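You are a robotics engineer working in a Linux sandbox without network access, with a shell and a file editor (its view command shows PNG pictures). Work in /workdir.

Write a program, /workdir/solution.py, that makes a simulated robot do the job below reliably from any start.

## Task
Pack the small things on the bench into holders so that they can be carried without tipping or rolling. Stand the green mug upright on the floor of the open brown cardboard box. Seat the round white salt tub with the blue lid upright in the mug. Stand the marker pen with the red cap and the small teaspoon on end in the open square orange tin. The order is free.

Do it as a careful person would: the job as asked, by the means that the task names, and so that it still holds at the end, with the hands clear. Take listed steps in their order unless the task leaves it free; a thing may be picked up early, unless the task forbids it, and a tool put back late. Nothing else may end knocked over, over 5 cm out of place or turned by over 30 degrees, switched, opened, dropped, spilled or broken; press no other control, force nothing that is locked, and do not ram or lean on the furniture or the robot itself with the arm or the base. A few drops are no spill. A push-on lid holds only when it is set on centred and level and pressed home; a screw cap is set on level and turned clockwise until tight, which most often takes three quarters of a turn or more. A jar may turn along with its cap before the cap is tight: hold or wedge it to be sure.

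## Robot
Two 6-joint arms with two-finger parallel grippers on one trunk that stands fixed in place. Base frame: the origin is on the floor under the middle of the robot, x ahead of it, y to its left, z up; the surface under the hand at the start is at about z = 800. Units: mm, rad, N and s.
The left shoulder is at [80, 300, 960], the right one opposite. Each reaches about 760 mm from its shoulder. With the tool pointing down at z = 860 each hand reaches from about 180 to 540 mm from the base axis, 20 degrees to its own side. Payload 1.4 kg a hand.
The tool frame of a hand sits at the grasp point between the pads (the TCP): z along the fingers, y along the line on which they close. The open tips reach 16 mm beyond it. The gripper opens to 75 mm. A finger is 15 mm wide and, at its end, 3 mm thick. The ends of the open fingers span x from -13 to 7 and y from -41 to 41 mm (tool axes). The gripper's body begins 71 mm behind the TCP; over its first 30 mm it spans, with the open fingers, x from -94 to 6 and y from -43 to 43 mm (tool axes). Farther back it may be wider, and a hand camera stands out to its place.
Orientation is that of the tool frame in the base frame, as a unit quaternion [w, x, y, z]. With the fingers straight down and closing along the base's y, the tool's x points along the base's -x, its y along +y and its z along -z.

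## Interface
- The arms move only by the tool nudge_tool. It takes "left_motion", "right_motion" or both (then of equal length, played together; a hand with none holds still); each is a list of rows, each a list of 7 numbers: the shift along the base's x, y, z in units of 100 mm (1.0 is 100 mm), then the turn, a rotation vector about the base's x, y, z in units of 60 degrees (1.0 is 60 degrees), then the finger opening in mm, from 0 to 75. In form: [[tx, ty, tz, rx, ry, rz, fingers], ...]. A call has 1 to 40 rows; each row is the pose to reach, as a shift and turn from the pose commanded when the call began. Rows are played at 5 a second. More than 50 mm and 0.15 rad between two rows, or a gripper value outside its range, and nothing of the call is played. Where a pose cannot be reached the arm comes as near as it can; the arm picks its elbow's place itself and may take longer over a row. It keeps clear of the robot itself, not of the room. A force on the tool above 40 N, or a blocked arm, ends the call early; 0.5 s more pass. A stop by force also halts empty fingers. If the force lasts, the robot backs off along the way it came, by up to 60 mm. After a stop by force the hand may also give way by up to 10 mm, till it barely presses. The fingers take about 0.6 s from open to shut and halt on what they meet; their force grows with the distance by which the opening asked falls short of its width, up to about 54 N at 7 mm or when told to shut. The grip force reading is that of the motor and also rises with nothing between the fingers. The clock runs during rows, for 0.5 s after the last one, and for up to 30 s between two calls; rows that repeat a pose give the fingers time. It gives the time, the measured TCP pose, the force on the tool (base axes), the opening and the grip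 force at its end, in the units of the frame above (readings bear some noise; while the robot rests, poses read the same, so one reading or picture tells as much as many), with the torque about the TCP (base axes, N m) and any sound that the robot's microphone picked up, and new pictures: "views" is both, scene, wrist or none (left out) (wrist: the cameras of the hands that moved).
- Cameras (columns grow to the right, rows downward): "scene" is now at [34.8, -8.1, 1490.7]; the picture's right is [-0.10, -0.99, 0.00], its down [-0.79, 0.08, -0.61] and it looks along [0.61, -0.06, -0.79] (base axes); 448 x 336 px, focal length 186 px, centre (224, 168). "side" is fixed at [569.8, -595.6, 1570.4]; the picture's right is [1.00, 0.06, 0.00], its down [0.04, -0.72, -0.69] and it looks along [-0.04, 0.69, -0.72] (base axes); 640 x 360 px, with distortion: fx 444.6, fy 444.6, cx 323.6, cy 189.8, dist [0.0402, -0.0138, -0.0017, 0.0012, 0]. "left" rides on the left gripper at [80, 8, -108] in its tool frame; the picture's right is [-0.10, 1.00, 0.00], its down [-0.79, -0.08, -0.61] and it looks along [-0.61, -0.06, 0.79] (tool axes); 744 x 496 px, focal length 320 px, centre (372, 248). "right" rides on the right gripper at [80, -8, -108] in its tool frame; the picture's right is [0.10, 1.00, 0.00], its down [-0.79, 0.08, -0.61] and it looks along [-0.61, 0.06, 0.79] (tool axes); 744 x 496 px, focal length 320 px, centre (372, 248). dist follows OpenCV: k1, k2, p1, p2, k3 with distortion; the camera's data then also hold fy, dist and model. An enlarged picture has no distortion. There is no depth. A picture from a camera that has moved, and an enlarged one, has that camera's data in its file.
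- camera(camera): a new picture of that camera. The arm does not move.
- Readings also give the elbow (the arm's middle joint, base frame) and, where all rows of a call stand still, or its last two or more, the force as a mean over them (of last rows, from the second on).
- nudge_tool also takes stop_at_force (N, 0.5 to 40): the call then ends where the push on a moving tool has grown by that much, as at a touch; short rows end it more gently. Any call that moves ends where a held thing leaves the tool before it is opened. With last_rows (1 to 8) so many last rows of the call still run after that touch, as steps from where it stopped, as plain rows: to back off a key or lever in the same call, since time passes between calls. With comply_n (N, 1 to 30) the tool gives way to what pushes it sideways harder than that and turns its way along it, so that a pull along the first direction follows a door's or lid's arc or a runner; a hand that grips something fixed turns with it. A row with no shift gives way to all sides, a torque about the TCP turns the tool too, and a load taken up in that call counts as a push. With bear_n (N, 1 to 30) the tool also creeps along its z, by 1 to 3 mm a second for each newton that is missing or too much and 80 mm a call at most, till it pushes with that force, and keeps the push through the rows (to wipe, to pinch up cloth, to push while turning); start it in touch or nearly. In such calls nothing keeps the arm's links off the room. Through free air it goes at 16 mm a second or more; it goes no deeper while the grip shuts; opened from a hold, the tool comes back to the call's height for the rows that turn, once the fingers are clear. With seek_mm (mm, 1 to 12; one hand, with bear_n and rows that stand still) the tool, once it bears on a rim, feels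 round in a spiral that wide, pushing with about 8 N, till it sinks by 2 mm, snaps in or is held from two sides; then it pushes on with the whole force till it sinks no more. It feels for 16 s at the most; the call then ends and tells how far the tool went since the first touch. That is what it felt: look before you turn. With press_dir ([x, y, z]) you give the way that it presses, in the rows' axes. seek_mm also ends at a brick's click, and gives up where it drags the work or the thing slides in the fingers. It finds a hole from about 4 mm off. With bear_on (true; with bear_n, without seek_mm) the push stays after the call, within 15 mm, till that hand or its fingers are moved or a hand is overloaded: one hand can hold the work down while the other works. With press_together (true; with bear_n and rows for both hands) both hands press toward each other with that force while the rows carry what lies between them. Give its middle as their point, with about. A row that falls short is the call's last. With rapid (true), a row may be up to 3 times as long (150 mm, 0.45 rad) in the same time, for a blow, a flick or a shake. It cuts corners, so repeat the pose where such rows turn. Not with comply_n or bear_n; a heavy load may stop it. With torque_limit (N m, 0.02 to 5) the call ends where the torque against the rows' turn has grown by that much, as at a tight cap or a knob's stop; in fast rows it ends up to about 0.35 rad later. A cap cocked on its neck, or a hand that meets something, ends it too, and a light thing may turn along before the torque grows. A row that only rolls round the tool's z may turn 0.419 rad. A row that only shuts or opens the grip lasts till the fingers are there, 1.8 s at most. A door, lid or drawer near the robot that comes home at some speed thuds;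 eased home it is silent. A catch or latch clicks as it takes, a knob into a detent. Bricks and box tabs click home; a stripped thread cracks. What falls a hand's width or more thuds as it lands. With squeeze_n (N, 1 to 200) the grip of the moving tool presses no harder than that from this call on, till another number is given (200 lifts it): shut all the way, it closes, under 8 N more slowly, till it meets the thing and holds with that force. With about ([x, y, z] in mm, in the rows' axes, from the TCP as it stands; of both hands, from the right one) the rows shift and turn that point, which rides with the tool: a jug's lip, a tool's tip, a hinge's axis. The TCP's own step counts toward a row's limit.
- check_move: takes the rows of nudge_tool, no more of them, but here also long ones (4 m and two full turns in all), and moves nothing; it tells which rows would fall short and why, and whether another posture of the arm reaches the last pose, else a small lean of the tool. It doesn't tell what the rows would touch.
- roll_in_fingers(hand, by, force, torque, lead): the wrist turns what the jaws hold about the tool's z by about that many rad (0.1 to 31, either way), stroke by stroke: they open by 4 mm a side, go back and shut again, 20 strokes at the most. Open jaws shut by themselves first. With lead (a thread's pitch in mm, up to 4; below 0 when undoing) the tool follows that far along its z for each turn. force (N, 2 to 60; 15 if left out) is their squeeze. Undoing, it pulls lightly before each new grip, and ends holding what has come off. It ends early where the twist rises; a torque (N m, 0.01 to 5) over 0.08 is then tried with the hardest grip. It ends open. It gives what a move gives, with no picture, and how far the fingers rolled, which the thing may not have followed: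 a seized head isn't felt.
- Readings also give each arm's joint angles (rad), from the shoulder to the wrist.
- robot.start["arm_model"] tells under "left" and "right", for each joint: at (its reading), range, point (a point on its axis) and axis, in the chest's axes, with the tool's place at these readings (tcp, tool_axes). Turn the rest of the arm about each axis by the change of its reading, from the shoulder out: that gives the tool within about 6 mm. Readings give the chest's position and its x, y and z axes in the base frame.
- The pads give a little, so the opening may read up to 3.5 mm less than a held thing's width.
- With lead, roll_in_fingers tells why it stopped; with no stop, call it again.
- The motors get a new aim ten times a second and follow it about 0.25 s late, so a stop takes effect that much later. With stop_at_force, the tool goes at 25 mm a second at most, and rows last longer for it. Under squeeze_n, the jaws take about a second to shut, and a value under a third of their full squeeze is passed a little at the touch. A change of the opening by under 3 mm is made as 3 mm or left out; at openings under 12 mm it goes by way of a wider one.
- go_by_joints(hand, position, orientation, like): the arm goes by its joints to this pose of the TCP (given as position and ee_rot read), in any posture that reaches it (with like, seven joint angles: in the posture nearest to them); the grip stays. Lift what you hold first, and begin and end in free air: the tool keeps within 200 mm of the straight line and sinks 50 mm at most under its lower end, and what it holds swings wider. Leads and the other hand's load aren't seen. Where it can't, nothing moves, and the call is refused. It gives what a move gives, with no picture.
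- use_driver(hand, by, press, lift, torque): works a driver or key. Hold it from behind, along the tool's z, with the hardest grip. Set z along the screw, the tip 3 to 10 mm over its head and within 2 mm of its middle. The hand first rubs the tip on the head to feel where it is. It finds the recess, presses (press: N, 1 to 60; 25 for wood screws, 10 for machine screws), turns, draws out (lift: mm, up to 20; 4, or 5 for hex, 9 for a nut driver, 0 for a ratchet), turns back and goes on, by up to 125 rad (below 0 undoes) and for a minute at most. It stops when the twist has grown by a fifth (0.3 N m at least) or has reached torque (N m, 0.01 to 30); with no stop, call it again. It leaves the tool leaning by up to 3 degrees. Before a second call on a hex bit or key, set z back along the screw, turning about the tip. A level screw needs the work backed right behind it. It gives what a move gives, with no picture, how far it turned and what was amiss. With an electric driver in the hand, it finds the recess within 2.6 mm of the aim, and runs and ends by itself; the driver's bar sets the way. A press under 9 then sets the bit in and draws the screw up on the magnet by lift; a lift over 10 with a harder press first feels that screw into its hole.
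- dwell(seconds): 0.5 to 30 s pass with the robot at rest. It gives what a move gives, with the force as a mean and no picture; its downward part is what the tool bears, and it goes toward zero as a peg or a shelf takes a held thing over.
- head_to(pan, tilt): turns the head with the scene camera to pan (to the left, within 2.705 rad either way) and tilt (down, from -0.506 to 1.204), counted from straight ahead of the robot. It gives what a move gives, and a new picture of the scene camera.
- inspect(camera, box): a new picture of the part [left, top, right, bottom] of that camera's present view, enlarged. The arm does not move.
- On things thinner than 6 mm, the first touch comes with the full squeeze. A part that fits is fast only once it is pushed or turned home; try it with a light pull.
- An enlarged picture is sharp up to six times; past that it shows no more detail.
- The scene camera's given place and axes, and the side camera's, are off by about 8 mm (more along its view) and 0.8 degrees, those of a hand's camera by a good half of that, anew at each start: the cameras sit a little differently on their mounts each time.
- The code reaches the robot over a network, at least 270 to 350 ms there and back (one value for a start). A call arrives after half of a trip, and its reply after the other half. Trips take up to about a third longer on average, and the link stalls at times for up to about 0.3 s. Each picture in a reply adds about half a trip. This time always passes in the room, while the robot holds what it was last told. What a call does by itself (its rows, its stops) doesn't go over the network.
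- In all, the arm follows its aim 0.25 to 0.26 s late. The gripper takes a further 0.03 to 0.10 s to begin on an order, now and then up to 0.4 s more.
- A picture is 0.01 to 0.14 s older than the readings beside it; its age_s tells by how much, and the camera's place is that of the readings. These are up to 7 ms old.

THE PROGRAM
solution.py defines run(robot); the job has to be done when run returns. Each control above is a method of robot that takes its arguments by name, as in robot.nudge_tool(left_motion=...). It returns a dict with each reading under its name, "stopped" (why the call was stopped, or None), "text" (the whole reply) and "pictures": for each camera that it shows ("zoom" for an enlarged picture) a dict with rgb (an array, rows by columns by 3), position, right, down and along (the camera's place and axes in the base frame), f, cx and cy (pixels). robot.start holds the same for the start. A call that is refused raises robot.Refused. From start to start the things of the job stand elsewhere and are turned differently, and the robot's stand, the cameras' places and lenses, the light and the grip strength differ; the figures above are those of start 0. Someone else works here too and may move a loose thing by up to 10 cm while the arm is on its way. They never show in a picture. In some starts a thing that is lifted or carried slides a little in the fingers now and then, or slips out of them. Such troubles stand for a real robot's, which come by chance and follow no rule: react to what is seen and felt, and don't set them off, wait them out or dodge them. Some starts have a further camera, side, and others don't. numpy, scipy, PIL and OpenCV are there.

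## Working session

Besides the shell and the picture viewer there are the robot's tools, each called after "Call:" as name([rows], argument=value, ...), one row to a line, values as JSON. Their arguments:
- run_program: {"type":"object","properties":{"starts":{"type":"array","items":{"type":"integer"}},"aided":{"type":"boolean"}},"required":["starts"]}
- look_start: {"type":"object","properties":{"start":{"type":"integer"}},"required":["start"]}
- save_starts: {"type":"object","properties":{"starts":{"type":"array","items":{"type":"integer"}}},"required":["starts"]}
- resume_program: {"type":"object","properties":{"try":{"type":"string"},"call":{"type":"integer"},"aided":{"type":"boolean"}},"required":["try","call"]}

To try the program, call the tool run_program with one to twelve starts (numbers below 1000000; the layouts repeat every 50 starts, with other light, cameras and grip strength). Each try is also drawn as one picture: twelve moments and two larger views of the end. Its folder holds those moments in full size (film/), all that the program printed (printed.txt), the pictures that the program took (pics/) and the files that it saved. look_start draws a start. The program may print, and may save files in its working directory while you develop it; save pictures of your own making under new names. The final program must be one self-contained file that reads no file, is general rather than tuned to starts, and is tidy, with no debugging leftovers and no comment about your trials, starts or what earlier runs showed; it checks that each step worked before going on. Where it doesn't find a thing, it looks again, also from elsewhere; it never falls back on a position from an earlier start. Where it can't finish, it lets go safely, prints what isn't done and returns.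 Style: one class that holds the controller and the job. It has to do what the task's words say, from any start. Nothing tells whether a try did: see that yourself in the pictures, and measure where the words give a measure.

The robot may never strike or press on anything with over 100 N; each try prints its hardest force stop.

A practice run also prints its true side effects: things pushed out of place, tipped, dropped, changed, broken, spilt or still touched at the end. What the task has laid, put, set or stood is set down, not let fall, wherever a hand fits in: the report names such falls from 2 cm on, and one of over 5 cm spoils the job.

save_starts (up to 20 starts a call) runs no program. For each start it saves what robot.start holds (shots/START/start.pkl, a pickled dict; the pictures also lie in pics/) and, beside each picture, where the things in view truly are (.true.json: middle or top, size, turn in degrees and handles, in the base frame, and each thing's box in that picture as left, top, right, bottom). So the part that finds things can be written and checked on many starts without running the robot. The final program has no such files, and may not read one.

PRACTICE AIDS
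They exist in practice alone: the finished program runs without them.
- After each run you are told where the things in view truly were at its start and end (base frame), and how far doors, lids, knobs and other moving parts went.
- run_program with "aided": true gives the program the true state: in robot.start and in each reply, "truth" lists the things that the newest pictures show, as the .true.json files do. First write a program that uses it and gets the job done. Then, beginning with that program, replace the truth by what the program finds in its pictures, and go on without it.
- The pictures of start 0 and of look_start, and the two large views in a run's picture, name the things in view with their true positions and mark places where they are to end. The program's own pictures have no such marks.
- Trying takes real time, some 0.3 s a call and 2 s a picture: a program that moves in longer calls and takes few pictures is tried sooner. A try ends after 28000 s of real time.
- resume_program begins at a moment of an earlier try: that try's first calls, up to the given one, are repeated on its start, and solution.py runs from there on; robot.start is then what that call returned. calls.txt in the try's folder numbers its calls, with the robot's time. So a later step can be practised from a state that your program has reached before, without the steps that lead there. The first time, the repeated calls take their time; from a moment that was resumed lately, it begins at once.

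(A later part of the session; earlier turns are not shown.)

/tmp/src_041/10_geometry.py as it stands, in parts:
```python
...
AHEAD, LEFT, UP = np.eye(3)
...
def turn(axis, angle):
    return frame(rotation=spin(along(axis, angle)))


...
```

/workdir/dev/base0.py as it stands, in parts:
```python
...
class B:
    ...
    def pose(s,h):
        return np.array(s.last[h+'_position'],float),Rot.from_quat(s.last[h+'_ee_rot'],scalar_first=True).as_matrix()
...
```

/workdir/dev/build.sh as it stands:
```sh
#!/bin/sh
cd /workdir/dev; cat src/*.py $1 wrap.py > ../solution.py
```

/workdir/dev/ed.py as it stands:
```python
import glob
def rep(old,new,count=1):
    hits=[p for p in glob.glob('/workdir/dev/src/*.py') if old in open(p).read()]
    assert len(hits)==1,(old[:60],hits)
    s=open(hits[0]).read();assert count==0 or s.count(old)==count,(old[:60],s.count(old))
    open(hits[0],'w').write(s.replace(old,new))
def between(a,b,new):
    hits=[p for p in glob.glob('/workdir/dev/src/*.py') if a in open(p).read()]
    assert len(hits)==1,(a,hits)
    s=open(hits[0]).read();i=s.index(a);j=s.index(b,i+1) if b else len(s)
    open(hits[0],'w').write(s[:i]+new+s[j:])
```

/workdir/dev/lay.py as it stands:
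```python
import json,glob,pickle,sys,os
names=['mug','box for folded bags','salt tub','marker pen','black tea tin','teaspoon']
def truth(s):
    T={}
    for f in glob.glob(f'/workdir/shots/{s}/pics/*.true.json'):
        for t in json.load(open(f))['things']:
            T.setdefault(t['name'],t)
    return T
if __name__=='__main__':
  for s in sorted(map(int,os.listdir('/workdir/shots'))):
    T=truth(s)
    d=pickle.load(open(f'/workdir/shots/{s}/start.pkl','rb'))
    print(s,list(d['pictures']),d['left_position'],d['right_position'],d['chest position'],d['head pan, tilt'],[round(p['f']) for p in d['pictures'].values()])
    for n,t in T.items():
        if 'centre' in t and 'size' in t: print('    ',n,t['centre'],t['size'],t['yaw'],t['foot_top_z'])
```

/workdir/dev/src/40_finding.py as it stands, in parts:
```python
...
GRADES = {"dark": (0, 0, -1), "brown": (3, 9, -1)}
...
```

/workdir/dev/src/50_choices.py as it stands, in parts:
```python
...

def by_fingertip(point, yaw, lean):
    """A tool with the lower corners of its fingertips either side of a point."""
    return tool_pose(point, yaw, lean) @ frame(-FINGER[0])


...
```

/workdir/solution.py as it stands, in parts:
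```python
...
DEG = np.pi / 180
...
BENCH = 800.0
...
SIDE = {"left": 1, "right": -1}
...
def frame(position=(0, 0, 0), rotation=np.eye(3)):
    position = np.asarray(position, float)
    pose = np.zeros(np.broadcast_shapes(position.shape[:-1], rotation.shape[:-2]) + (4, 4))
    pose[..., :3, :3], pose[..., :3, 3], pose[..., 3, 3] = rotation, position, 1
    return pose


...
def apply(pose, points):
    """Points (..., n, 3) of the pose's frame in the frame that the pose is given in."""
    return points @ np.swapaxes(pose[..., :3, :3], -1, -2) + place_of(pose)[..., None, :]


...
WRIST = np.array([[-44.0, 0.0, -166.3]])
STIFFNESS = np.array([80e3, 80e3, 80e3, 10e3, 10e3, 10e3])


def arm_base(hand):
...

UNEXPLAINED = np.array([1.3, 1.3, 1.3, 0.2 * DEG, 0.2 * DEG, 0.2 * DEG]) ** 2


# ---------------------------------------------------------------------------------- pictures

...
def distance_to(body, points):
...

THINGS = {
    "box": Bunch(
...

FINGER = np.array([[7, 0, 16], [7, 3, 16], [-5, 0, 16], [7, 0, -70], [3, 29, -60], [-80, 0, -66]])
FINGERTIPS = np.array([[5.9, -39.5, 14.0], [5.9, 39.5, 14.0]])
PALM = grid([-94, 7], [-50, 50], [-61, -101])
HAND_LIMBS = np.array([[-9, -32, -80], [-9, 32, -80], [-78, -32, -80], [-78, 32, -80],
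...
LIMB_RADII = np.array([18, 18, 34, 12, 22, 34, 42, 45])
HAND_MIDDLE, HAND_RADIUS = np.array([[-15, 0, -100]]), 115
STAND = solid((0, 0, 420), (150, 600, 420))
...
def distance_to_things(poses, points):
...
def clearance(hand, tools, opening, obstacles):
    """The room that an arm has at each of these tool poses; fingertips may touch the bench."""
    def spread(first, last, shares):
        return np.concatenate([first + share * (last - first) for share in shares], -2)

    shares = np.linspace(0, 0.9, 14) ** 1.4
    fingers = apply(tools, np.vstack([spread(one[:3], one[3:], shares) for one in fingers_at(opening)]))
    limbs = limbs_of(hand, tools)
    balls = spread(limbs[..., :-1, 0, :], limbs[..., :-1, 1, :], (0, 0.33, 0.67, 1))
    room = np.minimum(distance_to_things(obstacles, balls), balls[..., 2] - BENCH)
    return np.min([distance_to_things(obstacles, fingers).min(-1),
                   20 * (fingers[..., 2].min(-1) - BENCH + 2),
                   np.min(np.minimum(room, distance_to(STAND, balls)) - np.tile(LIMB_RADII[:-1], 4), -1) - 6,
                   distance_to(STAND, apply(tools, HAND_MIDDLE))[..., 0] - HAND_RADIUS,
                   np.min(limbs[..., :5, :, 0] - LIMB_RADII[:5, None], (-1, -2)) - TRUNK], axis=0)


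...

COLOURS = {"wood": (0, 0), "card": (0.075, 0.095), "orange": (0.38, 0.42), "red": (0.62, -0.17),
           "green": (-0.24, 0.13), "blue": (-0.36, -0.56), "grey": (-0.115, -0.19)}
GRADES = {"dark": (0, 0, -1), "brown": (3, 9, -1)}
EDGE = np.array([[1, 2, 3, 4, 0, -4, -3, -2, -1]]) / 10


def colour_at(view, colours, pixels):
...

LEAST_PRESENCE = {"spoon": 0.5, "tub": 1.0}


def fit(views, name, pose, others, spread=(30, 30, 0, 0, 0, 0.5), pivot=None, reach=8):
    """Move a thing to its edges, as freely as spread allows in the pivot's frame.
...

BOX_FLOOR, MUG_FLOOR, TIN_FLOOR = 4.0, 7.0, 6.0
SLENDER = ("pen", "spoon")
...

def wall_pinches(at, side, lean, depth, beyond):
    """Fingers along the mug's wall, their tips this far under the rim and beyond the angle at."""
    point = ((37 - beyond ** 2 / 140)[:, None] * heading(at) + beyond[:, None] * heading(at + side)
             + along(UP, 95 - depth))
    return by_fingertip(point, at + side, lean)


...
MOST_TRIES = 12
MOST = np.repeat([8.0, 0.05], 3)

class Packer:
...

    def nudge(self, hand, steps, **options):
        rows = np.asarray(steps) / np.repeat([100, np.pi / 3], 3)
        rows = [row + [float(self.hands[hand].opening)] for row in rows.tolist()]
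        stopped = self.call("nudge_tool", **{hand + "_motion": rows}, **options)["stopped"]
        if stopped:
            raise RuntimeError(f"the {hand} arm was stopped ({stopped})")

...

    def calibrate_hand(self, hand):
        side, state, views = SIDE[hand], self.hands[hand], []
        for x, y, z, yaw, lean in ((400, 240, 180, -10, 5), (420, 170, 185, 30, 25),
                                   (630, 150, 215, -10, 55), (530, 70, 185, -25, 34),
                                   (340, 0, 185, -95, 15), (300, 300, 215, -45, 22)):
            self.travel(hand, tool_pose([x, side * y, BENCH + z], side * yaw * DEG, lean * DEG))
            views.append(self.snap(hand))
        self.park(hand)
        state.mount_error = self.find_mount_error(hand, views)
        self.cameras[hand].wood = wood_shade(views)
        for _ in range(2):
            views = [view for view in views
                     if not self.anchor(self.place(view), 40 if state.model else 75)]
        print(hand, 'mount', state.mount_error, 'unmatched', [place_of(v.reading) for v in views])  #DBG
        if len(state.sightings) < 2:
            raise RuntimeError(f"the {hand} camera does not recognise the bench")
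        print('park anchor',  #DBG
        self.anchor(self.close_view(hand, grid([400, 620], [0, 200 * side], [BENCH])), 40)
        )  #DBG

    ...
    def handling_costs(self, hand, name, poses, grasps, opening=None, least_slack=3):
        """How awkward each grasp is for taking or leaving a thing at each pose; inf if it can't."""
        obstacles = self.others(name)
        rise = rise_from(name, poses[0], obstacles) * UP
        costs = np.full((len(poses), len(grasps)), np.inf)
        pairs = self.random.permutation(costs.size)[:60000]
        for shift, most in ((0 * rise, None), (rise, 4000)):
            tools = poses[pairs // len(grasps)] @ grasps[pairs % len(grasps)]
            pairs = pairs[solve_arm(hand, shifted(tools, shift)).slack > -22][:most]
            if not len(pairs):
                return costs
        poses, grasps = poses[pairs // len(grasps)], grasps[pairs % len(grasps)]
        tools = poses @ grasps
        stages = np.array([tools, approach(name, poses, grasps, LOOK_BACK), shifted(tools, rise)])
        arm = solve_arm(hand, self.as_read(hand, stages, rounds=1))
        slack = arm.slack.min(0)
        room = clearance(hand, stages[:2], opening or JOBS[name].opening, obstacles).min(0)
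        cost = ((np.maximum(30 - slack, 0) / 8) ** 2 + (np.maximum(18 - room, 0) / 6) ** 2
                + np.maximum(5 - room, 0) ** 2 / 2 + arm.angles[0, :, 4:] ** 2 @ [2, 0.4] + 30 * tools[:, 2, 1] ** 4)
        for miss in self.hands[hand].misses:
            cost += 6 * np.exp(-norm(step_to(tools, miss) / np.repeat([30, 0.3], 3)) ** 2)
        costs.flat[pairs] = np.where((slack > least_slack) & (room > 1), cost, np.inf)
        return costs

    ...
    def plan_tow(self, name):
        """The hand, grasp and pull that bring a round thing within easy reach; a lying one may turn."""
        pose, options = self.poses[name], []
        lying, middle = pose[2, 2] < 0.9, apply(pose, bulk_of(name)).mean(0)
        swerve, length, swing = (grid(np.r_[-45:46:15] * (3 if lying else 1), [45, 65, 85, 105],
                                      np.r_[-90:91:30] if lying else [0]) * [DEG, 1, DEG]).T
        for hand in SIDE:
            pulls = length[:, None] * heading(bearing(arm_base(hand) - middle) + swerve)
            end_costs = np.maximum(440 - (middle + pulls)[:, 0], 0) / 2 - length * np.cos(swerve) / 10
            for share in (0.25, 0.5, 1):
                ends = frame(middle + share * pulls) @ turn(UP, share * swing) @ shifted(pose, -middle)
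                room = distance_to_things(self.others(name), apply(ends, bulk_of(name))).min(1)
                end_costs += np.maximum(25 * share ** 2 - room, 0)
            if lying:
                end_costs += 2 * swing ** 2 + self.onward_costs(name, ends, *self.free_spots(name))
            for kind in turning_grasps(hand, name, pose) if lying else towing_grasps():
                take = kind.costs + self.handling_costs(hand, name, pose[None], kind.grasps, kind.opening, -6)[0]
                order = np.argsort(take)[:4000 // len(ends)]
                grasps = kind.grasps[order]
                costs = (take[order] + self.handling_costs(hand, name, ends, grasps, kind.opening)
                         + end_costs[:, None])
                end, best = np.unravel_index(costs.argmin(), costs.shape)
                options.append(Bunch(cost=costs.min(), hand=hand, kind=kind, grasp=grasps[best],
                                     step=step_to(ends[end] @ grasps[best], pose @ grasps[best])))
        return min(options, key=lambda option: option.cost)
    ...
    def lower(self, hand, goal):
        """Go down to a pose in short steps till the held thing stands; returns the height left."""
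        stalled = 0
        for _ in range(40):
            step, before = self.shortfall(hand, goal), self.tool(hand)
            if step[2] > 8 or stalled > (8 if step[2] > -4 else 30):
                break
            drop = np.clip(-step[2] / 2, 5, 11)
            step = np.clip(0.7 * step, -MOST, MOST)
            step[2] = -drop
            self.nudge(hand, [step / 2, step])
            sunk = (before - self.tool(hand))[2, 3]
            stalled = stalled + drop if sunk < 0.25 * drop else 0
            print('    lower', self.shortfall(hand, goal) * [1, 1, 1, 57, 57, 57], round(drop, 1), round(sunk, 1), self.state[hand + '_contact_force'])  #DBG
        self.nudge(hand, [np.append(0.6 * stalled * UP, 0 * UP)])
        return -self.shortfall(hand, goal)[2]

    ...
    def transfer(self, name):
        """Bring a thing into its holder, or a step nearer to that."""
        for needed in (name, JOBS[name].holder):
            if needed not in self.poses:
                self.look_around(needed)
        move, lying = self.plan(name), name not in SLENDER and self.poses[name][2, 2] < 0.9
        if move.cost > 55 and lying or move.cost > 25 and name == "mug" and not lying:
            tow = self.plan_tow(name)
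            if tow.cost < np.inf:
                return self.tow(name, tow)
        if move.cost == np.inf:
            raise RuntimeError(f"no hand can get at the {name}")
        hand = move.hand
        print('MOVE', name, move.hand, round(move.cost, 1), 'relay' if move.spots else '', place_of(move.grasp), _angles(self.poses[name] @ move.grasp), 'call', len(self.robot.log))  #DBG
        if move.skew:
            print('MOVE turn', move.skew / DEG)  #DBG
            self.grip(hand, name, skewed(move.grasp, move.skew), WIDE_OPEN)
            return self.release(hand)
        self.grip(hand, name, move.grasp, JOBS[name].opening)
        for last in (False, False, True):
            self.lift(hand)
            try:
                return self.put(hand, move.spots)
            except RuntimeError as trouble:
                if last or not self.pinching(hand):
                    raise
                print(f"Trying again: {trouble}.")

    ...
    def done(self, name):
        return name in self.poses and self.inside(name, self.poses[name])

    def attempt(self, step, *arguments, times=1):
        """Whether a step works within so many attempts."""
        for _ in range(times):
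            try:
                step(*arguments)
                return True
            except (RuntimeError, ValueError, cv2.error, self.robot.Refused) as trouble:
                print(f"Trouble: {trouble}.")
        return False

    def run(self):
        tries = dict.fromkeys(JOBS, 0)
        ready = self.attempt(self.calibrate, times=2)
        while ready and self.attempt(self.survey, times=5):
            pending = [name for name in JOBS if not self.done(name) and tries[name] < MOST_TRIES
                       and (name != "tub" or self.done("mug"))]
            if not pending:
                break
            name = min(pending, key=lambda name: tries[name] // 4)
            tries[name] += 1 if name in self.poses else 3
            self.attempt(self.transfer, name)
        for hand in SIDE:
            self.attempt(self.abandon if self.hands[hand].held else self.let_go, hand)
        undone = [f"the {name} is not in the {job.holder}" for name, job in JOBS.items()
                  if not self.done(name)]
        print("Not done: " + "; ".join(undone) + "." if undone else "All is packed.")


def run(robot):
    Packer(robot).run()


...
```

```bash
cd /workdir/dev && python - <<'E'
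from ed import *
rep('''            if lying:
                end_costs +=''','''            end_costs[room < 3] = np.inf
            if lying:
                end_costs +=''')
rep('except (RuntimeError, ValueError, cv2.error,','except (RuntimeError, ValueError, LookupError, cv2.error,')
rep('''        print('park anchor',  #DBG
''','')
rep('''        )  #DBG
''','')
E
cat > final.sh <<'E'
#!/bin/sh
cd /workdir/dev && cat src/*.py | grep -v '#DBG$' > ../solution.py
E
chmod +x final.sh; ./final.sh; wc -l ../solution.py; awk 'length>104{print FNR": "$0}' ../solution.py; python -m pyflakes ../solution.py; python -m pycodestyle --version; grep -n "^def \|^    def " -A1 ../solution.py | grep -c '"""'; grep -c "^def \|^    def " ../solution.py
```

```text
1592 ../solution.py
414:         parts=[("blue", drum((27, 106), (27, 121))), ("grey blue", drum((29.3, 3.5), (29.3, 96), (27, 106)))],
497:                    np.min(np.minimum(room, distance_to(STAND, balls)) - np.tile(LIMB_RADII[:-1], 4), -1) - 6,
527:         maps[colours] = np.uint8(100 * np.clip(0.4 + maps["tone"] @ np.float32(GRADES[colours]), 0, 2.3))
546:         hulls.append(Bunch(colours=" ".join(COLOURS) if mirroring else colours, corners=points[order], normals=normals,
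865:                                   mount_error=np.zeros(3), sightings=[], model=None, misses=[]) for hand in SIDE}
1279:                 + np.maximum(5 - room, 0) ** 2 / 2 + arm.angles[0, :, 4:] ** 2 @ [2, 0.4] + 30 * tools[:, 2, 1] ** 4)
1337:         """How awkward it is to bring a thing on to a goal from each spot, by its most suitable grasps."""
1377:                 take = kind.costs + self.handling_costs(hand, name, pose[None], kind.grasps, kind.opening, -6)[0]
89
148
python3.13: No module named pyflakes
python3.13: No module named pycodestyle
```

```bash
cd /workdir/dev && python - <<'E'
from ed import *
rep('''(27, 121))), ("grey blue",''','''(27, 121))),
               ("grey blue",''')
between('''    room = np.minimum(distance_to_things(obstacles, balls), balls[..., 2] - BENCH)''','''                   distance_to(STAND, apply(tools, HAND_MIDDLE))''',
'''    room = np.min([distance_to_things(obstacles, balls), distance_to(STAND, balls),
                   balls[..., 2] - BENCH], axis=0)
    return np.min([distance_to_things(obstacles, fingers).min(-1),
                   20 * (fingers[..., 2].min(-1) - BENCH + 2),
                   np.min(room - np.tile(LIMB_RADII[:-1], 4), -1) - 6,
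''')
rep('''corners=points[order], normals=normals,
                           offsets=''','''corners=points[order],
                           normals=normals, offsets=''')
rep('''model=None, misses=[]) for hand in SIDE}''','''model=None, misses=[])
                      for hand in SIDE}''')
between('''        cost = ((np.maximum(30 - slack, 0)''','''        for miss in''','''        stretch = (np.maximum(30 - slack, 0) / 8) ** 2
        crowding = (np.maximum(18 - room, 0) / 6) ** 2 + np.maximum(5 - room, 0) ** 2 / 2
        contortion = arm.angles[0, :, 4:] ** 2 @ [2, 0.4] + 30 * tools[:, 2, 1] ** 4
        cost = stretch + crowding + contortion
''')
rep('from each spot, by its most suitable grasps."""','from each spot, by its best grasps."""')
rep('''                take = kind.costs + self.handling_costs(hand, name, pose[None], kind.grasps, kind.opening, -6)[0]
''','''                take = kind.costs + self.handling_costs(hand, name, pose[None], kind.grasps,
                                                        kind.opening, least_slack=-6)[0]
''')
# short notes on the tables and the less obvious methods
rep('''THINGS = {''','''# parts: coloured convex outlines; solids: for clearance; symmetry: like poses in a full turn;
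# blob: size of the first part; rivals: places tried in a search; sure: score that proves a find.
THINGS = {''')
rep('''

FINGER = np.array''','''
# The hand in its tool frame.
FINGER = np.array''')
rep('''COLOURS = {"wood"''','''# The first two shades of each colour, less those of the wood in the same camera.
COLOURS = {"wood"''')
rep('''def wall_pinches(''','''def wall_pinches(''')
rep('''BOX_FLOOR, MUG_FLOOR, TIN_FLOOR =''','''# A grasp is a tool pose in a thing's frame, a seat is a thing's pose in its holder's frame.
# Both come with costs that tell how much less they are liked than the best.
BOX_FLOOR, MUG_FLOOR, TIN_FLOOR =''')
rep('''

UNEXPLAINED = np.array([1.3, 1.3, 1.3, 0.2 * DEG, 0.2 * DEG, 0.2 * DEG]) ** 2
''','')
rep('''10e3, 10e3, 10e3])
''','''10e3, 10e3, 10e3])
UNEXPLAINED = np.repeat([1.3, 0.2 * DEG], 3) ** 2
''')
rep('''LEAST_PRESENCE = {"spoon": 0.5, "tub": 1.0}


''','')
rep('''-4, -3, -2, -1]]) / 10
''','''-4, -3, -2, -1]]) / 10
LEAST_PRESENCE = {"spoon": 0.5, "tub": 1.0}
''')
rep('MOST = np.repeat','LARGEST_CORRECTION = np.repeat')
rep('-MOST, MOST)','-LARGEST_CORRECTION, LARGEST_CORRECTION)')
rep('''    def nudge(self, hand, steps, **options):
''','''    def nudge(self, hand, steps, **options):
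        """Play steps from the commanded pose as rows, with the fingers as they were last set."""
''')
rep('''    def calibrate_hand(self, hand):
''','''    def calibrate_hand(self, hand):
        """Picture the bench from several postures and learn the arm's errors from them."""
''')
rep('''    def run(self):
''','''    def run(self):
        """Look, pack one thing that is not packed, and look again, till all is seen to be done."""
''')
rep('''        if move.cost > 55 and lying or move.cost > 25 and name == "mug" and not lying:
''','''        if (lying or name == "mug") and move.cost > (55 if lying else 25):
''')
E
./final.sh; awk 'length>104{print FNR": "$0}' ../solution.py; python - <<'E'
import ast,re
s=open('/workdir/solution.py').read();t=ast.parse(s)
names=[n.name for n in ast.walk(t) if isinstance(n,ast.FunctionDef)]+[x.id for n in t.body if isinstance(n,ast.Assign) for tg in n.targets for x in ast.walk(tg) if isinstance(x,ast.Name)]
print('unused',[n for n in names if len(re.findall(r'\b'+n+r'\b',s))<2])
for f in ast.walk(t):
    if isinstance(f,ast.FunctionDef):
        st={x.id for x in ast.walk(f) if isinstance(x,ast.Name) and isinstance(x.ctx,ast.Store)}|{a.arg for a in f.args.args};ld={x.id for x in ast.walk(f) if isinstance(x,ast.Name) and isinstance(x.ctx,ast.Load)}
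        if st-ld-{'_','self'}: print(f.name,st-ld)
print(re.findall(r'.*\n\n\n\n.*',s), [l for l in s.split('\n') if 'bank' in l])
E
./build.sh
```

```text
531:         maps[colours] = np.uint8(100 * np.clip(0.4 + maps["tone"] @ np.float32(GRADES[colours]), 0, 2.3))
unused ['__init__']
[] ['def tool_pose(position, yaw, lean, bank=0.0):', '    return frame(position) @ turn(UP, yaw) @ turn(AHEAD, bank) @ turn(LEFT, np.pi - lean)']
```

```bash
cd /workdir/dev && python - <<'E'
from ed import *
rep(', lean, bank=0.0):',', lean):')
rep(' @ turn(AHEAD, bank) @',' @')
rep('''        maps[colours] = np.uint8(100 * np.clip(0.4 + maps["tone"] @ np.float32(GRADES[colours]), 0, 2.3))
''','''        grade = 0.4 + maps["tone"] @ np.float32(GRADES[colours])
        maps[colours] = np.uint8(100 * np.clip(grade, 0, 2.3))
''')
E
./build.sh; python plantest.py mug,tub,pen,spoon 20 13; cat sum.py
```

```text
20 | mug (tow -4 [-105.   -7.] r 72 r38 s27) INF | tub L49 28 s100 > R46 15 s51 > R46 15 s51 > | pen R15 28 s47 > R6 7 s64 x56 90 (4 -4)>(20 -20) t9 c6 | spoon R16 0 s78 > R9 -7 s95 x53 86 (-8 8)>(-23 23) t2 p1 c7 11s
13 | mug R13 58 s27 > L1 50 s55 | tub L6 70 s57 | pen R6 7 s88 x-56 89 (-4 4)>(-20 20) t7 c7 | spoon R12 -7 s43 x53 89 (8 -8)>(23 -23) t3 p3 c7 5s
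import sys,glob,re
for d in sorted(glob.glob(f'/workdir/runs/{sys.argv[1]}_*'),key=lambda x:int(x.split('start')[1])):
    o=[];far=0
    try: lines=open(d+'/out.txt').read().split('\n')
    except Exception: print(d,'no out');continue
    for l in lines:
        l=l.strip()
        if l.startswith('!!') and ' None [' in l: far+=1;continue
        if l.startswith('Trouble') and 'was stopped' in l: continue
        if l.startswith(('MOVE','TOW')): l=re.sub(r'\[.*?\]','',l).replace('MOVE ','').replace('left','L').replace('right','R').replace('call ','@');l=re.sub(' +',' ',l).replace('/-0 ',' ').replace('/0 @',' @')
        elif l.startswith(('!!','Trouble','Trying','Giving','Not done','All is','cpu')) or 'Error' in l: l=re.sub(r'\.\d{3,}','',l.replace('the commanded pose is now the measured one',''))[:90]
        else: continue
        if far: o.append(f'FAR{far}');far=0
        o.append(l)
    s=' | '.join(o)
    print(d.split('start')[1]+':',s if len(s)<1300 else s[:900]+' ..... '+s[-300:])
```

Call:
run_program(starts=[203,205,213,220,225,228,229,230,231])

```text
start 203: the program ran to its end; ended at 739 s after 594 calls; force stops 0; side effects: none; picture: runs/047_start203/film.png
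truly, at the start (base frame, mm): mug middle [763.0, -5.0, 847.0], turned -154.0 degrees; bag box top [590.0, 336.0, 804.0], turned 74.0 degrees; salt tub middle [412.0, 265.0, 861.0], turned 122.0 degrees; marker pen middle [396.0, 27.0, 809.0], turned -42.0 degrees; black tea tin middle [540.0, -98.0, 856.0], turned 117.0 degrees; teaspoon middle [457.0, -234.0, 807.0], turned -37.0 degrees; box for folded bags middle [590.0, 336.0, 845.0], turned 74.0 degrees; rubber stamp middle [680.0, -490.0, 839.0], turned -90.0 degrees; right packing bench drawer middle [673.0, -528.0, 672.0], slid to 0.0 (shut 0.0, open 620.0); flour scoop middle [810.0, -345.0, 821.0], turned 0.0 degrees; ink pad middle [690.0, -620.0, 808.0], turned -90.0 degrees; left packing bench drawer middle [673.0, 188.0, 672.0], slid to 0.0 (shut 0.0, open 620.0)
truly, at the end (base frame, mm): mug middle [600.0, 338.0, 851.0], turned -106.0 degrees; bag box top [590.0, 336.0, 804.0], turned 74.0 degrees; salt tub middle [609.0, 356.0, 872.0], turned 89.0 degrees; marker pen middle [547.0, -75.0, 871.0], turned -99.0 degrees; black tea tin middle [538.0, -98.0, 856.0], turned 113.0 degrees; teaspoon middle [519.0, -90.0, 873.0], turned 148.0 degrees; box for folded bags middle [590.0, 336.0, 845.0], turned 74.0 degrees
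truly, parts that move: right packing bench drawer slides from 0 (shut) to 620 (open) mm: 0 at the start, 0 to 0 on the way, 0 at the end; left packing bench drawer slides from 0 (shut) to 620 (open) mm: 0 at the start, 0 to 0 on the way, 0 at the end

start 205: the program ran to its end; ended at 447 s after 359 calls; force stops 0; side effects: none; picture: runs/047_start205/film.png
truly, at the start (base frame, mm): mug middle [753.0, 47.0, 847.0], turned 8.0 degrees; bag box top [627.0, 284.0, 804.0], turned 175.0 degrees; salt tub middle [409.0, 169.0, 861.0], turned 7.0 degrees; marker pen middle [395.0, 21.0, 809.0], turned 20.0 degrees; black tea tin middle [484.0, -229.0, 856.0], turned -2.0 degrees; teaspoon middle [341.0, -314.0, 807.0], turned 86.0 degrees; box for folded bags middle [627.0, 284.0, 845.0], turned 175.0 degrees; left packing bench drawer middle [573.0, 138.0, 672.0], slid to 0.0 (shut 0.0, open 620.0); rubber stamp middle [580.0, -540.0, 839.0], turned -90.0 degrees; flour scoop middle [710.0, -395.0, 821.0], turned 0.0 degrees; lid middle [730.0, -230.0, 809.0], turned -90.0 degrees; right packing bench drawer middle [573.0, -578.0, 672.0], slid to 0.0 (shut 0.0, open 620.0)
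truly, at the end (base frame, mm): mug middle [632.0, 253.0, 851.0], turned 13.0 degrees; bag box top [627.0, 284.0, 804.0], turned 175.0 degrees; salt tub middle [617.0, 248.0, 872.0], turned 22.0 degrees; marker pen middle [498.0, -246.0, 872.0], turned -45.0 degrees; black tea tin middle [483.0, -228.0, 856.0], turned -3.0 degrees; teaspoon middle [481.0, -217.0, 864.0], turned 166.0 degrees; rubber stamp middle [580.0, -540.0, 839.0], turned -90.0 degrees; box for folded bags middle [627.0, 284.0, 845.0], turned 175.0 degrees
truly, parts that move: left packing bench drawer slides from 0 (shut) to 620 (open) mm: 0 at the start, 0 to 0 on the way, 0 at the end; right packing bench drawer slides from 0 (shut) to 620 (open) mm: 0 at the start, 0 to 0 on the way, 0 at the end; price checker switch turns from -7 (shut) to 7 (open) degrees: -7 at the start, -7 to -7 on the way, -7 at the end

start 213: the program ran to its end; ended at 470 s after 363 calls; force stops 0; side effects: none; picture: runs/047_start213/film.png
truly, at the start (base frame, mm): mug middle [701.0, -76.0, 847.0], turned 43.0 degrees; bag box top [686.0, 193.0, 804.0], turned -114.0 degrees; salt tub middle [443.0, 123.0, 861.0], turned -81.0 degrees; marker pen middle [369.0, -101.0, 809.0], turned -133.0 degrees; black tea tin middle [508.0, -115.0, 856.0], turned -92.0 degrees; teaspoon middle [450.0, -340.0, 807.0], turned 43.0 degrees; box for folded bags middle [686.0, 193.0, 845.0], turned -114.0 degrees; lid middle [730.0, -280.0, 809.0], turned -90.0 degrees; flour scoop middle [710.0, -445.0, 821.0], turned 0.0 degrees; left packing bench drawer middle [573.0, 88.0, 672.0], slid to 0.0 (shut 0.0, open 620.0); rubber stamp middle [580.0, -590.0, 839.0], turned -90.0 degrees
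truly, at the end (base frame, mm): mug middle [660.0, 194.0, 851.0], turned 36.0 degrees; bag box top [686.0, 193.0, 804.0], turned -114.0 degrees; salt tub middle [649.0, 182.0, 872.0], turned -69.0 degrees; marker pen middle [524.0, -98.0, 871.0], turned -137.0 degrees; black tea tin middle [508.0, -115.0, 856.0], turned -92.0 degrees; teaspoon middle [526.0, -126.0, 873.0], turned -19.0 degrees; rubber stamp middle [580.0, -590.0, 839.0], turned -90.0 degrees
truly, parts that move: left packing bench drawer slides from 0 (shut) to 620 (open) mm: 0 at the start, 0 to 0 on the way, 0 at the end; price checker switch turns from -7 (shut) to 7 (open) degrees: -7 at the start, -7 to -7 on the way, -7 at the end; right packing bench drawer slides from 0 (shut) to 620 (open) mm: 0 at the start, 0 to 0 on the way, 0 at the end

start 220: the program ran to its end; ended at 644 s after 499 calls; force stops 0; side effects: none; picture: runs/047_start220/film.png
truly, at the start (base frame, mm): mug middle [752.0, -69.0, 847.0], turned 90.0 degrees; bag box top [738.0, 298.0, 804.0], turned 154.0 degrees; salt tub middle [517.0, 250.0, 861.0], turned -80.0 degrees; marker pen middle [415.0, 104.0, 809.0], turned 9.0 degrees; black tea tin middle [661.0, -219.0, 856.0], turned -4.0 degrees; teaspoon middle [514.0, -281.0, 807.0], turned -158.0 degrees; box for folded bags middle [738.0, 298.0, 845.0], turned 154.0 degrees; rubber stamp middle [680.0, -590.0, 839.0], turned -90.0 degrees; left packing bench drawer middle [673.0, 88.0, 672.0], slid to 0.0 (shut 0.0, open 620.0); flour scoop middle [810.0, -445.0, 821.0], turned 0.0 degrees; lid middle [830.0, -280.0, 809.0], turned -90.0 degrees
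truly, at the end (base frame, mm): mug middle [718.0, 325.0, 851.0], turned 83.0 degrees; bag box top [738.0, 298.0, 804.0], turned 154.0 degrees; salt tub middle [719.0, 309.0, 872.0], turned -70.0 degrees; marker pen middle [678.0, -206.0, 872.0], turned 42.0 degrees; black tea tin middle [661.0, -219.0, 856.0], turned -4.0 degrees; teaspoon middle [642.0, -236.0, 872.0], turned -147.0 degrees
truly, parts that move: left packing bench drawer slides from 0 (shut) to 620 (open) mm: 0 at the start, 0 to 0 on the way, 0 at the end; spray bottle trigger turns from 0 (shut) to 20 (open) degrees: -0 at the start, -0 to -0 on the way, -0 at the end; right packing bench drawer slides from 0 (shut) to 620 (open) mm: 0 at the start, 0 to 0 on the way, 0 at the end

start 225: the program ran to its end; ended at 513 s after 364 calls; force stops 0; side effects: none; picture: runs/047_start225/film.png
truly, at the start (base frame, mm): mug middle [571.0, -84.0, 847.0], turned -83.0 degrees; salt tub middle [524.0, 111.0, 861.0], turned -38.0 degrees; marker pen middle [363.0, 95.0, 809.0], turned -139.0 degrees; black tea tin middle [414.0, -54.0, 856.0], turned -53.0 degrees; teaspoon middle [388.0, -339.0, 807.0], turned -130.0 degrees; rubber stamp middle [630.0, -540.0, 839.0], turned -90.0 degrees; left packing bench drawer middle [623.0, 138.0, 672.0], slid to 0.0 (shut 0.0, open 620.0); box for folded bags middle [741.0, 240.0, 845.0], turned 11.0 degrees; flour scoop middle [760.0, -395.0, 821.0], turned 0.0 degrees; lid middle [780.0, -230.0, 809.0], turned -90.0 degrees; right packing bench drawer middle [623.0, -578.0, 672.0], slid to 0.0 (shut 0.0, open 620.0); ink pad middle [640.0, -670.0, 808.0], turned -90.0 degrees
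truly, at the end (base frame, mm): mug middle [725.0, 246.0, 851.0], turned -31.0 degrees; salt tub middle [713.0, 253.0, 872.0], turned -23.0 degrees; marker pen middle [412.0, -76.0, 872.0], turned 77.0 degrees; black tea tin middle [414.0, -54.0, 856.0], turned -53.0 degrees; teaspoon middle [390.0, -57.0, 872.0], turned -159.0 degrees; rubber stamp middle [630.0, -540.0, 839.0], turned -90.0 degrees
truly, parts that move: left packing bench drawer slides from 0 (shut) to 620 (open) mm: 0 at the start, 0 to 0 on the way, 0 at the end; right packing bench drawer slides from 0 (shut) to 620 (open) mm: 0 at the start, 0 to 0 on the way, 0 at the end; spray bottle trigger turns from 0 (shut) to 20 (open) degrees: -0 at the start, -0 to -0 on the way, -0 at the end

start 228: the program ran to its end; ended at 434 s after 328 calls; force stops 0; side effects: none; picture: runs/047_start228/film.png
truly, at the start (base frame, mm): mug middle [650.0, -36.0, 847.0], turned -8.0 degrees; bag box top [632.0, 378.0, 804.0], turned -71.0 degrees; salt tub middle [427.0, 252.0, 861.0], turned -157.0 degrees; marker pen middle [496.0, 96.0, 809.0], turned -93.0 degrees; black tea tin middle [474.0, -57.0, 856.0], turned -6.0 degrees; teaspoon middle [329.0, -41.0, 807.0], turned -33.0 degrees; rubber stamp middle [580.0, -490.0, 839.0], turned -90.0 degrees; flour scoop middle [710.0, -345.0, 821.0], turned 0.0 degrees; box for folded bags middle [632.0, 378.0, 845.0], turned -71.0 degrees; left packing bench drawer middle [573.0, 188.0, 672.0], slid to 0.0 (shut 0.0, open 620.0); lid middle [730.0, -180.0, 809.0], turned -90.0 degrees; ink pad middle [590.0, -620.0, 808.0], turned -90.0 degrees; cereal bowl middle [780.0, -510.0, 834.0], turned -90.0 degrees
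truly, at the end (base frame, mm): mug middle [626.0, 351.0, 851.0], turned 36.0 degrees; bag box top [632.0, 378.0, 804.0], turned -71.0 degrees; salt tub middle [614.0, 339.0, 872.0], turned -149.0 degrees; marker pen middle [417.0, 26.0, 871.0], turned -51.0 degrees; black tea tin middle [430.0, 10.0, 856.0], turned -4.0 degrees; teaspoon middle [442.0, -10.0, 872.0], turned -71.0 degrees; rubber stamp middle [580.0, -490.0, 839.0], turned -90.0 degrees; box for folded bags middle [632.0, 378.0, 845.0], turned -71.0 degrees
truly, parts that move: left packing bench drawer slides from 0 (shut) to 620 (open) mm: 0 at the start, 0 to 0 on the way, 0 at the end; price checker switch turns from -7 (shut) to 7 (open) degrees: -7 at the start, -7 to -7 on the way, -7 at the end

start 229: the program ran to its end; ended at 546 s after 413 calls; force stops 0; side effects: none; picture: runs/047_start229/film.png
truly, at the start (base frame, mm): mug middle [580.0, -182.0, 847.0], turned 87.0 degrees; bag box top [641.0, 148.0, 804.0], turned -20.0 degrees; salt tub middle [404.0, 195.0, 861.0], turned -129.0 degrees; marker pen middle [344.0, 31.0, 809.0], turned -98.0 degrees; black tea tin middle [414.0, -121.0, 856.0], turned -179.0 degrees; teaspoon middle [420.0, -308.0, 807.0], turned 74.0 degrees; box for folded bags middle [641.0, 148.0, 845.0], turned -20.0 degrees; lid middle [780.0, -330.0, 809.0], turned -90.0 degrees; left packing bench drawer middle [623.0, 38.0, 672.0], slid to 0.0 (shut 0.0, open 620.0); flour scoop middle [760.0, -495.0, 821.0], turned 0.0 degrees; rubber stamp middle [630.0, -640.0, 839.0], turned -90.0 degrees
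truly, at the end (base frame, mm): mug middle [654.0, 152.0, 851.0], turned 43.0 degrees; bag box top [641.0, 148.0, 804.0], turned -20.0 degrees; salt tub middle [642.0, 137.0, 872.0], turned -119.0 degrees; marker pen middle [412.0, -118.0, 872.0], turned -38.0 degrees; black tea tin middle [416.0, -123.0, 856.0], turned -176.0 degrees; teaspoon middle [421.0, -125.0, 864.0], turned 59.0 degrees
truly, parts that move: left packing bench drawer slides from 0 (shut) to 620 (open) mm: 0 at the start, 0 to 0 on the way, 0 at the end; right packing bench drawer slides from 0 (shut) to 620 (open) mm: 0 at the start, 0 to 0 on the way, 0 at the end

start 230: the program ran to its end; ended at 485 s after 365 calls; force stops 0; side effects: none; picture: runs/047_start230/film.png
truly, at the start (base frame, mm): mug middle [704.0, -36.0, 847.0], turned 15.0 degrees; bag box top [605.0, 326.0, 804.0], turned -63.0 degrees; salt tub middle [289.0, 169.0, 861.0], turned 136.0 degrees; marker pen middle [404.0, 166.0, 809.0], turned 106.0 degrees; black tea tin middle [466.0, 24.0, 856.0], turned -10.0 degrees; teaspoon middle [367.0, -179.0, 807.0], turned -22.0 degrees; box for folded bags middle [605.0, 326.0, 845.0], turned -63.0 degrees; rubber stamp middle [530.0, -540.0, 839.0], turned -90.0 degrees; flour scoop middle [660.0, -395.0, 821.0], turned 0.0 degrees; lid middle [680.0, -230.0, 809.0], turned -90.0 degrees; ink pad middle [540.0, -670.0, 808.0], turned -90.0 degrees; cereal bowl middle [730.0, -560.0, 834.0], turned -90.0 degrees
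truly, at the end (base frame, mm): mug middle [605.0, 322.0, 851.0], turned 69.0 degrees; bag box top [605.0, 326.0, 804.0], turned -63.0 degrees; salt tub middle [601.0, 307.0, 872.0], turned 180.0 degrees; marker pen middle [454.0, 39.0, 871.0], turned 127.0 degrees; black tea tin middle [467.0, 23.0, 856.0], turned -9.0 degrees; teaspoon middle [464.0, 19.0, 863.0], turned -161.0 degrees; rubber stamp middle [530.0, -540.0, 839.0], turned -90.0 degrees; box for folded bags middle [605.0, 326.0, 845.0], turned -63.0 degrees; flour scoop middle [660.0, -395.0, 821.0], turned 0.0 degrees; ink pad middle [540.0, -670.0, 808.0], turned -90.0 degrees
truly, parts that move: price checker switch turns from -7 (shut) to 7 (open) degrees: -7 at the start, -7 to -7 on the way, -7 at the end; spray bottle trigger turns from 0 (shut) to 20 (open) degrees: -0 at the start, -0 to -0 on the way, -0 at the end

start 231: the program ran to its end; ended at 638 s after 486 calls; force stops 0; side effects: none; picture: runs/047_start231/film.png
truly, at the start (base frame, mm): mug middle [804.0, -62.0, 847.0], turned -28.0 degrees; bag box top [740.0, 209.0, 804.0], turned 11.0 degrees; salt tub middle [422.0, 235.0, 861.0], turned -22.0 degrees; marker pen middle [553.0, 82.0, 809.0], turned 129.0 degrees; black tea tin middle [527.0, -131.0, 856.0], turned -10.0 degrees; teaspoon middle [374.0, -154.0, 807.0], turned -178.0 degrees; rubber stamp middle [630.0, -590.0, 839.0], turned -90.0 degrees; flour scoop middle [760.0, -445.0, 821.0], turned 0.0 degrees; lid middle [780.0, -280.0, 809.0], turned -90.0 degrees; left packing bench drawer middle [623.0, 88.0, 672.0], slid to 0.0 (shut 0.0, open 620.0); box for folded bags middle [740.0, 209.0, 845.0], turned 11.0 degrees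; right packing bench drawer middle [623.0, -628.0, 672.0], slid to 0.0 (shut 0.0, open 620.0)
truly, at the end (base frame, mm): mug middle [729.0, 244.0, 851.0], turned 20.0 degrees; bag box top [740.0, 209.0, 804.0], turned 11.0 degrees; salt tub middle [716.0, 237.0, 872.0], turned -33.0 degrees; marker pen middle [537.0, -148.0, 871.0], turned -58.0 degrees; black tea tin middle [527.0, -131.0, 856.0], turned -11.0 degrees; teaspoon middle [514.0, -111.0, 872.0], turned 128.0 degrees
truly, parts that move: left packing bench drawer slides from 0 (shut) to 620 (open) mm: 0 at the start, 0 to 0 on the way, 0 at the end; right packing bench drawer slides from 0 (shut) to 620 (open) mm: 0 at the start, 0 to 0 on the way, 0 at the end; price checker switch turns from -7 (shut) to 7 (open) degrees: -7 at the start, -7 to -7 on the way, -7 at the end; spray bottle trigger turns from 0 (shut) to 20 (open) degrees: -0 at the start, -0 to -0 on the way, -0 at the end
```

```bash
cd /workdir/dev && python sum.py 047
```

```text
203: TOW mug L 14.4 -17/69 @58 | mug L 3.3 -7/58 @109 | tub L 6.5 -9/62 @176 | !! 192 stopped in row 5 (left hand): the held thing left the tool;  [] | tub L 6.5 -8/62 @215 | !! 232 stopped in row 1 (left hand): the held thing left the tool;  [] | tub L 6.5 -7/62 @255 | !! 275 stopped in row 5 (left hand): the held thing left the tool;  [] | Trying again: the left arm was stopped (stopped in row 5 (left hand): the held thing left  | Trouble: the tub does not show in the hand. | tub L 7.2 24/70 @300 | !! 317 stopped in row 5 (left hand): the held thing left the tool;  [] | pen R 8.6 138/7 @340 | spoon R 10.2 -37/7 @396 | Trouble: the spoon is not where it was. | spoon R 9.4 -35/0 @434 | tub L 7.2 19/70 @515 | All is packed. | cpu 86 MB 398
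205: TOW mug L -3.9 -26/76 @58 | mug L 0.8 -12/50 @100 | tub L 5.7 -15/70 @163 | pen L 6.1 20/7 @218 | spoon R 8.6 86/-14 @281 | All is packed. | cpu 51 MB 392
213: mug R 13.1 relay 29/58 @57 | mug L 1.0 -50/50 @110 | tub L 5.7 -25/70 @171 | pen R 6.2 47/7 @227 | spoon R 9.8 43/7 @287 | All is packed. | cpu 54 MB 390
220: TOW mug R -4.0 -4/72 @58 | mug R 12.9 relay 52/50 @98 | Trouble: the mug is not where it was. | mug L 6.8 -28/66 @130 | tub L 5.7 -5/70 @194 | pen R 13.0 relay 9/28 @255 | pen R 6.0 15/7 @310 | spoon R 14.9 relay 22/7 @376 | spoon R 9.1 135/-7 @424 | All is packed. | cpu 72 MB 389
225: mug L 3.1 -28/58 @58 | tub L 5.7 -20/70 @119 | pen L 6.2 41/7 @179 | spoon R 10.5 -129/-28 @237 | Trouble: the spoon is not where it was. | spoon R 10.0 -137/-21 @289 | All is packed. | cpu 75 MB 387
228: mug L 2.4 -33/58 @75 | tub L 5.9 -1/70 @132 | pen L 7.8 88/-14 @188 | spoon R 10.6 -32/-21 @252 | All is packed. | cpu 49 MB 380
229: mug R 8.3 relay 52/40 @57 | mug L 0.7 -38/50 @106 | tub L 6.1 -28/70 @168 | pen L 8.2 81/-14 @224 | spoon R 17.9 relay 74/21 @282 | spoon R 10.9 15/0 @336 | All is packed. | cpu 64 MB 390
230: mug R 10.5 relay 39/58 @58 | mug L 0.1 -57/40 @115 | tub L 7.6 -45/54 @171 | pen L 8.4 105/-14 @230 | spoon R 10.9 -23/0 @288 | All is packed. | cpu 54 MB 396
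231: TOW mug R 5.8 12/76 @56 | mug R 16.6 relay 5/66 @95 | mug L 3.0 -35/58 @147 | tub L 6.1 7/70 @207 | pen L 11.9 relay -52/21 @263 | pen L 6.0 0/7 @314 | Trouble: the pen is not where it was. | pen R 10.9 -0/42 @344 | spoon L 13.7 -178/-14 @409 | All is packed. | cpu 68 MB 390
```

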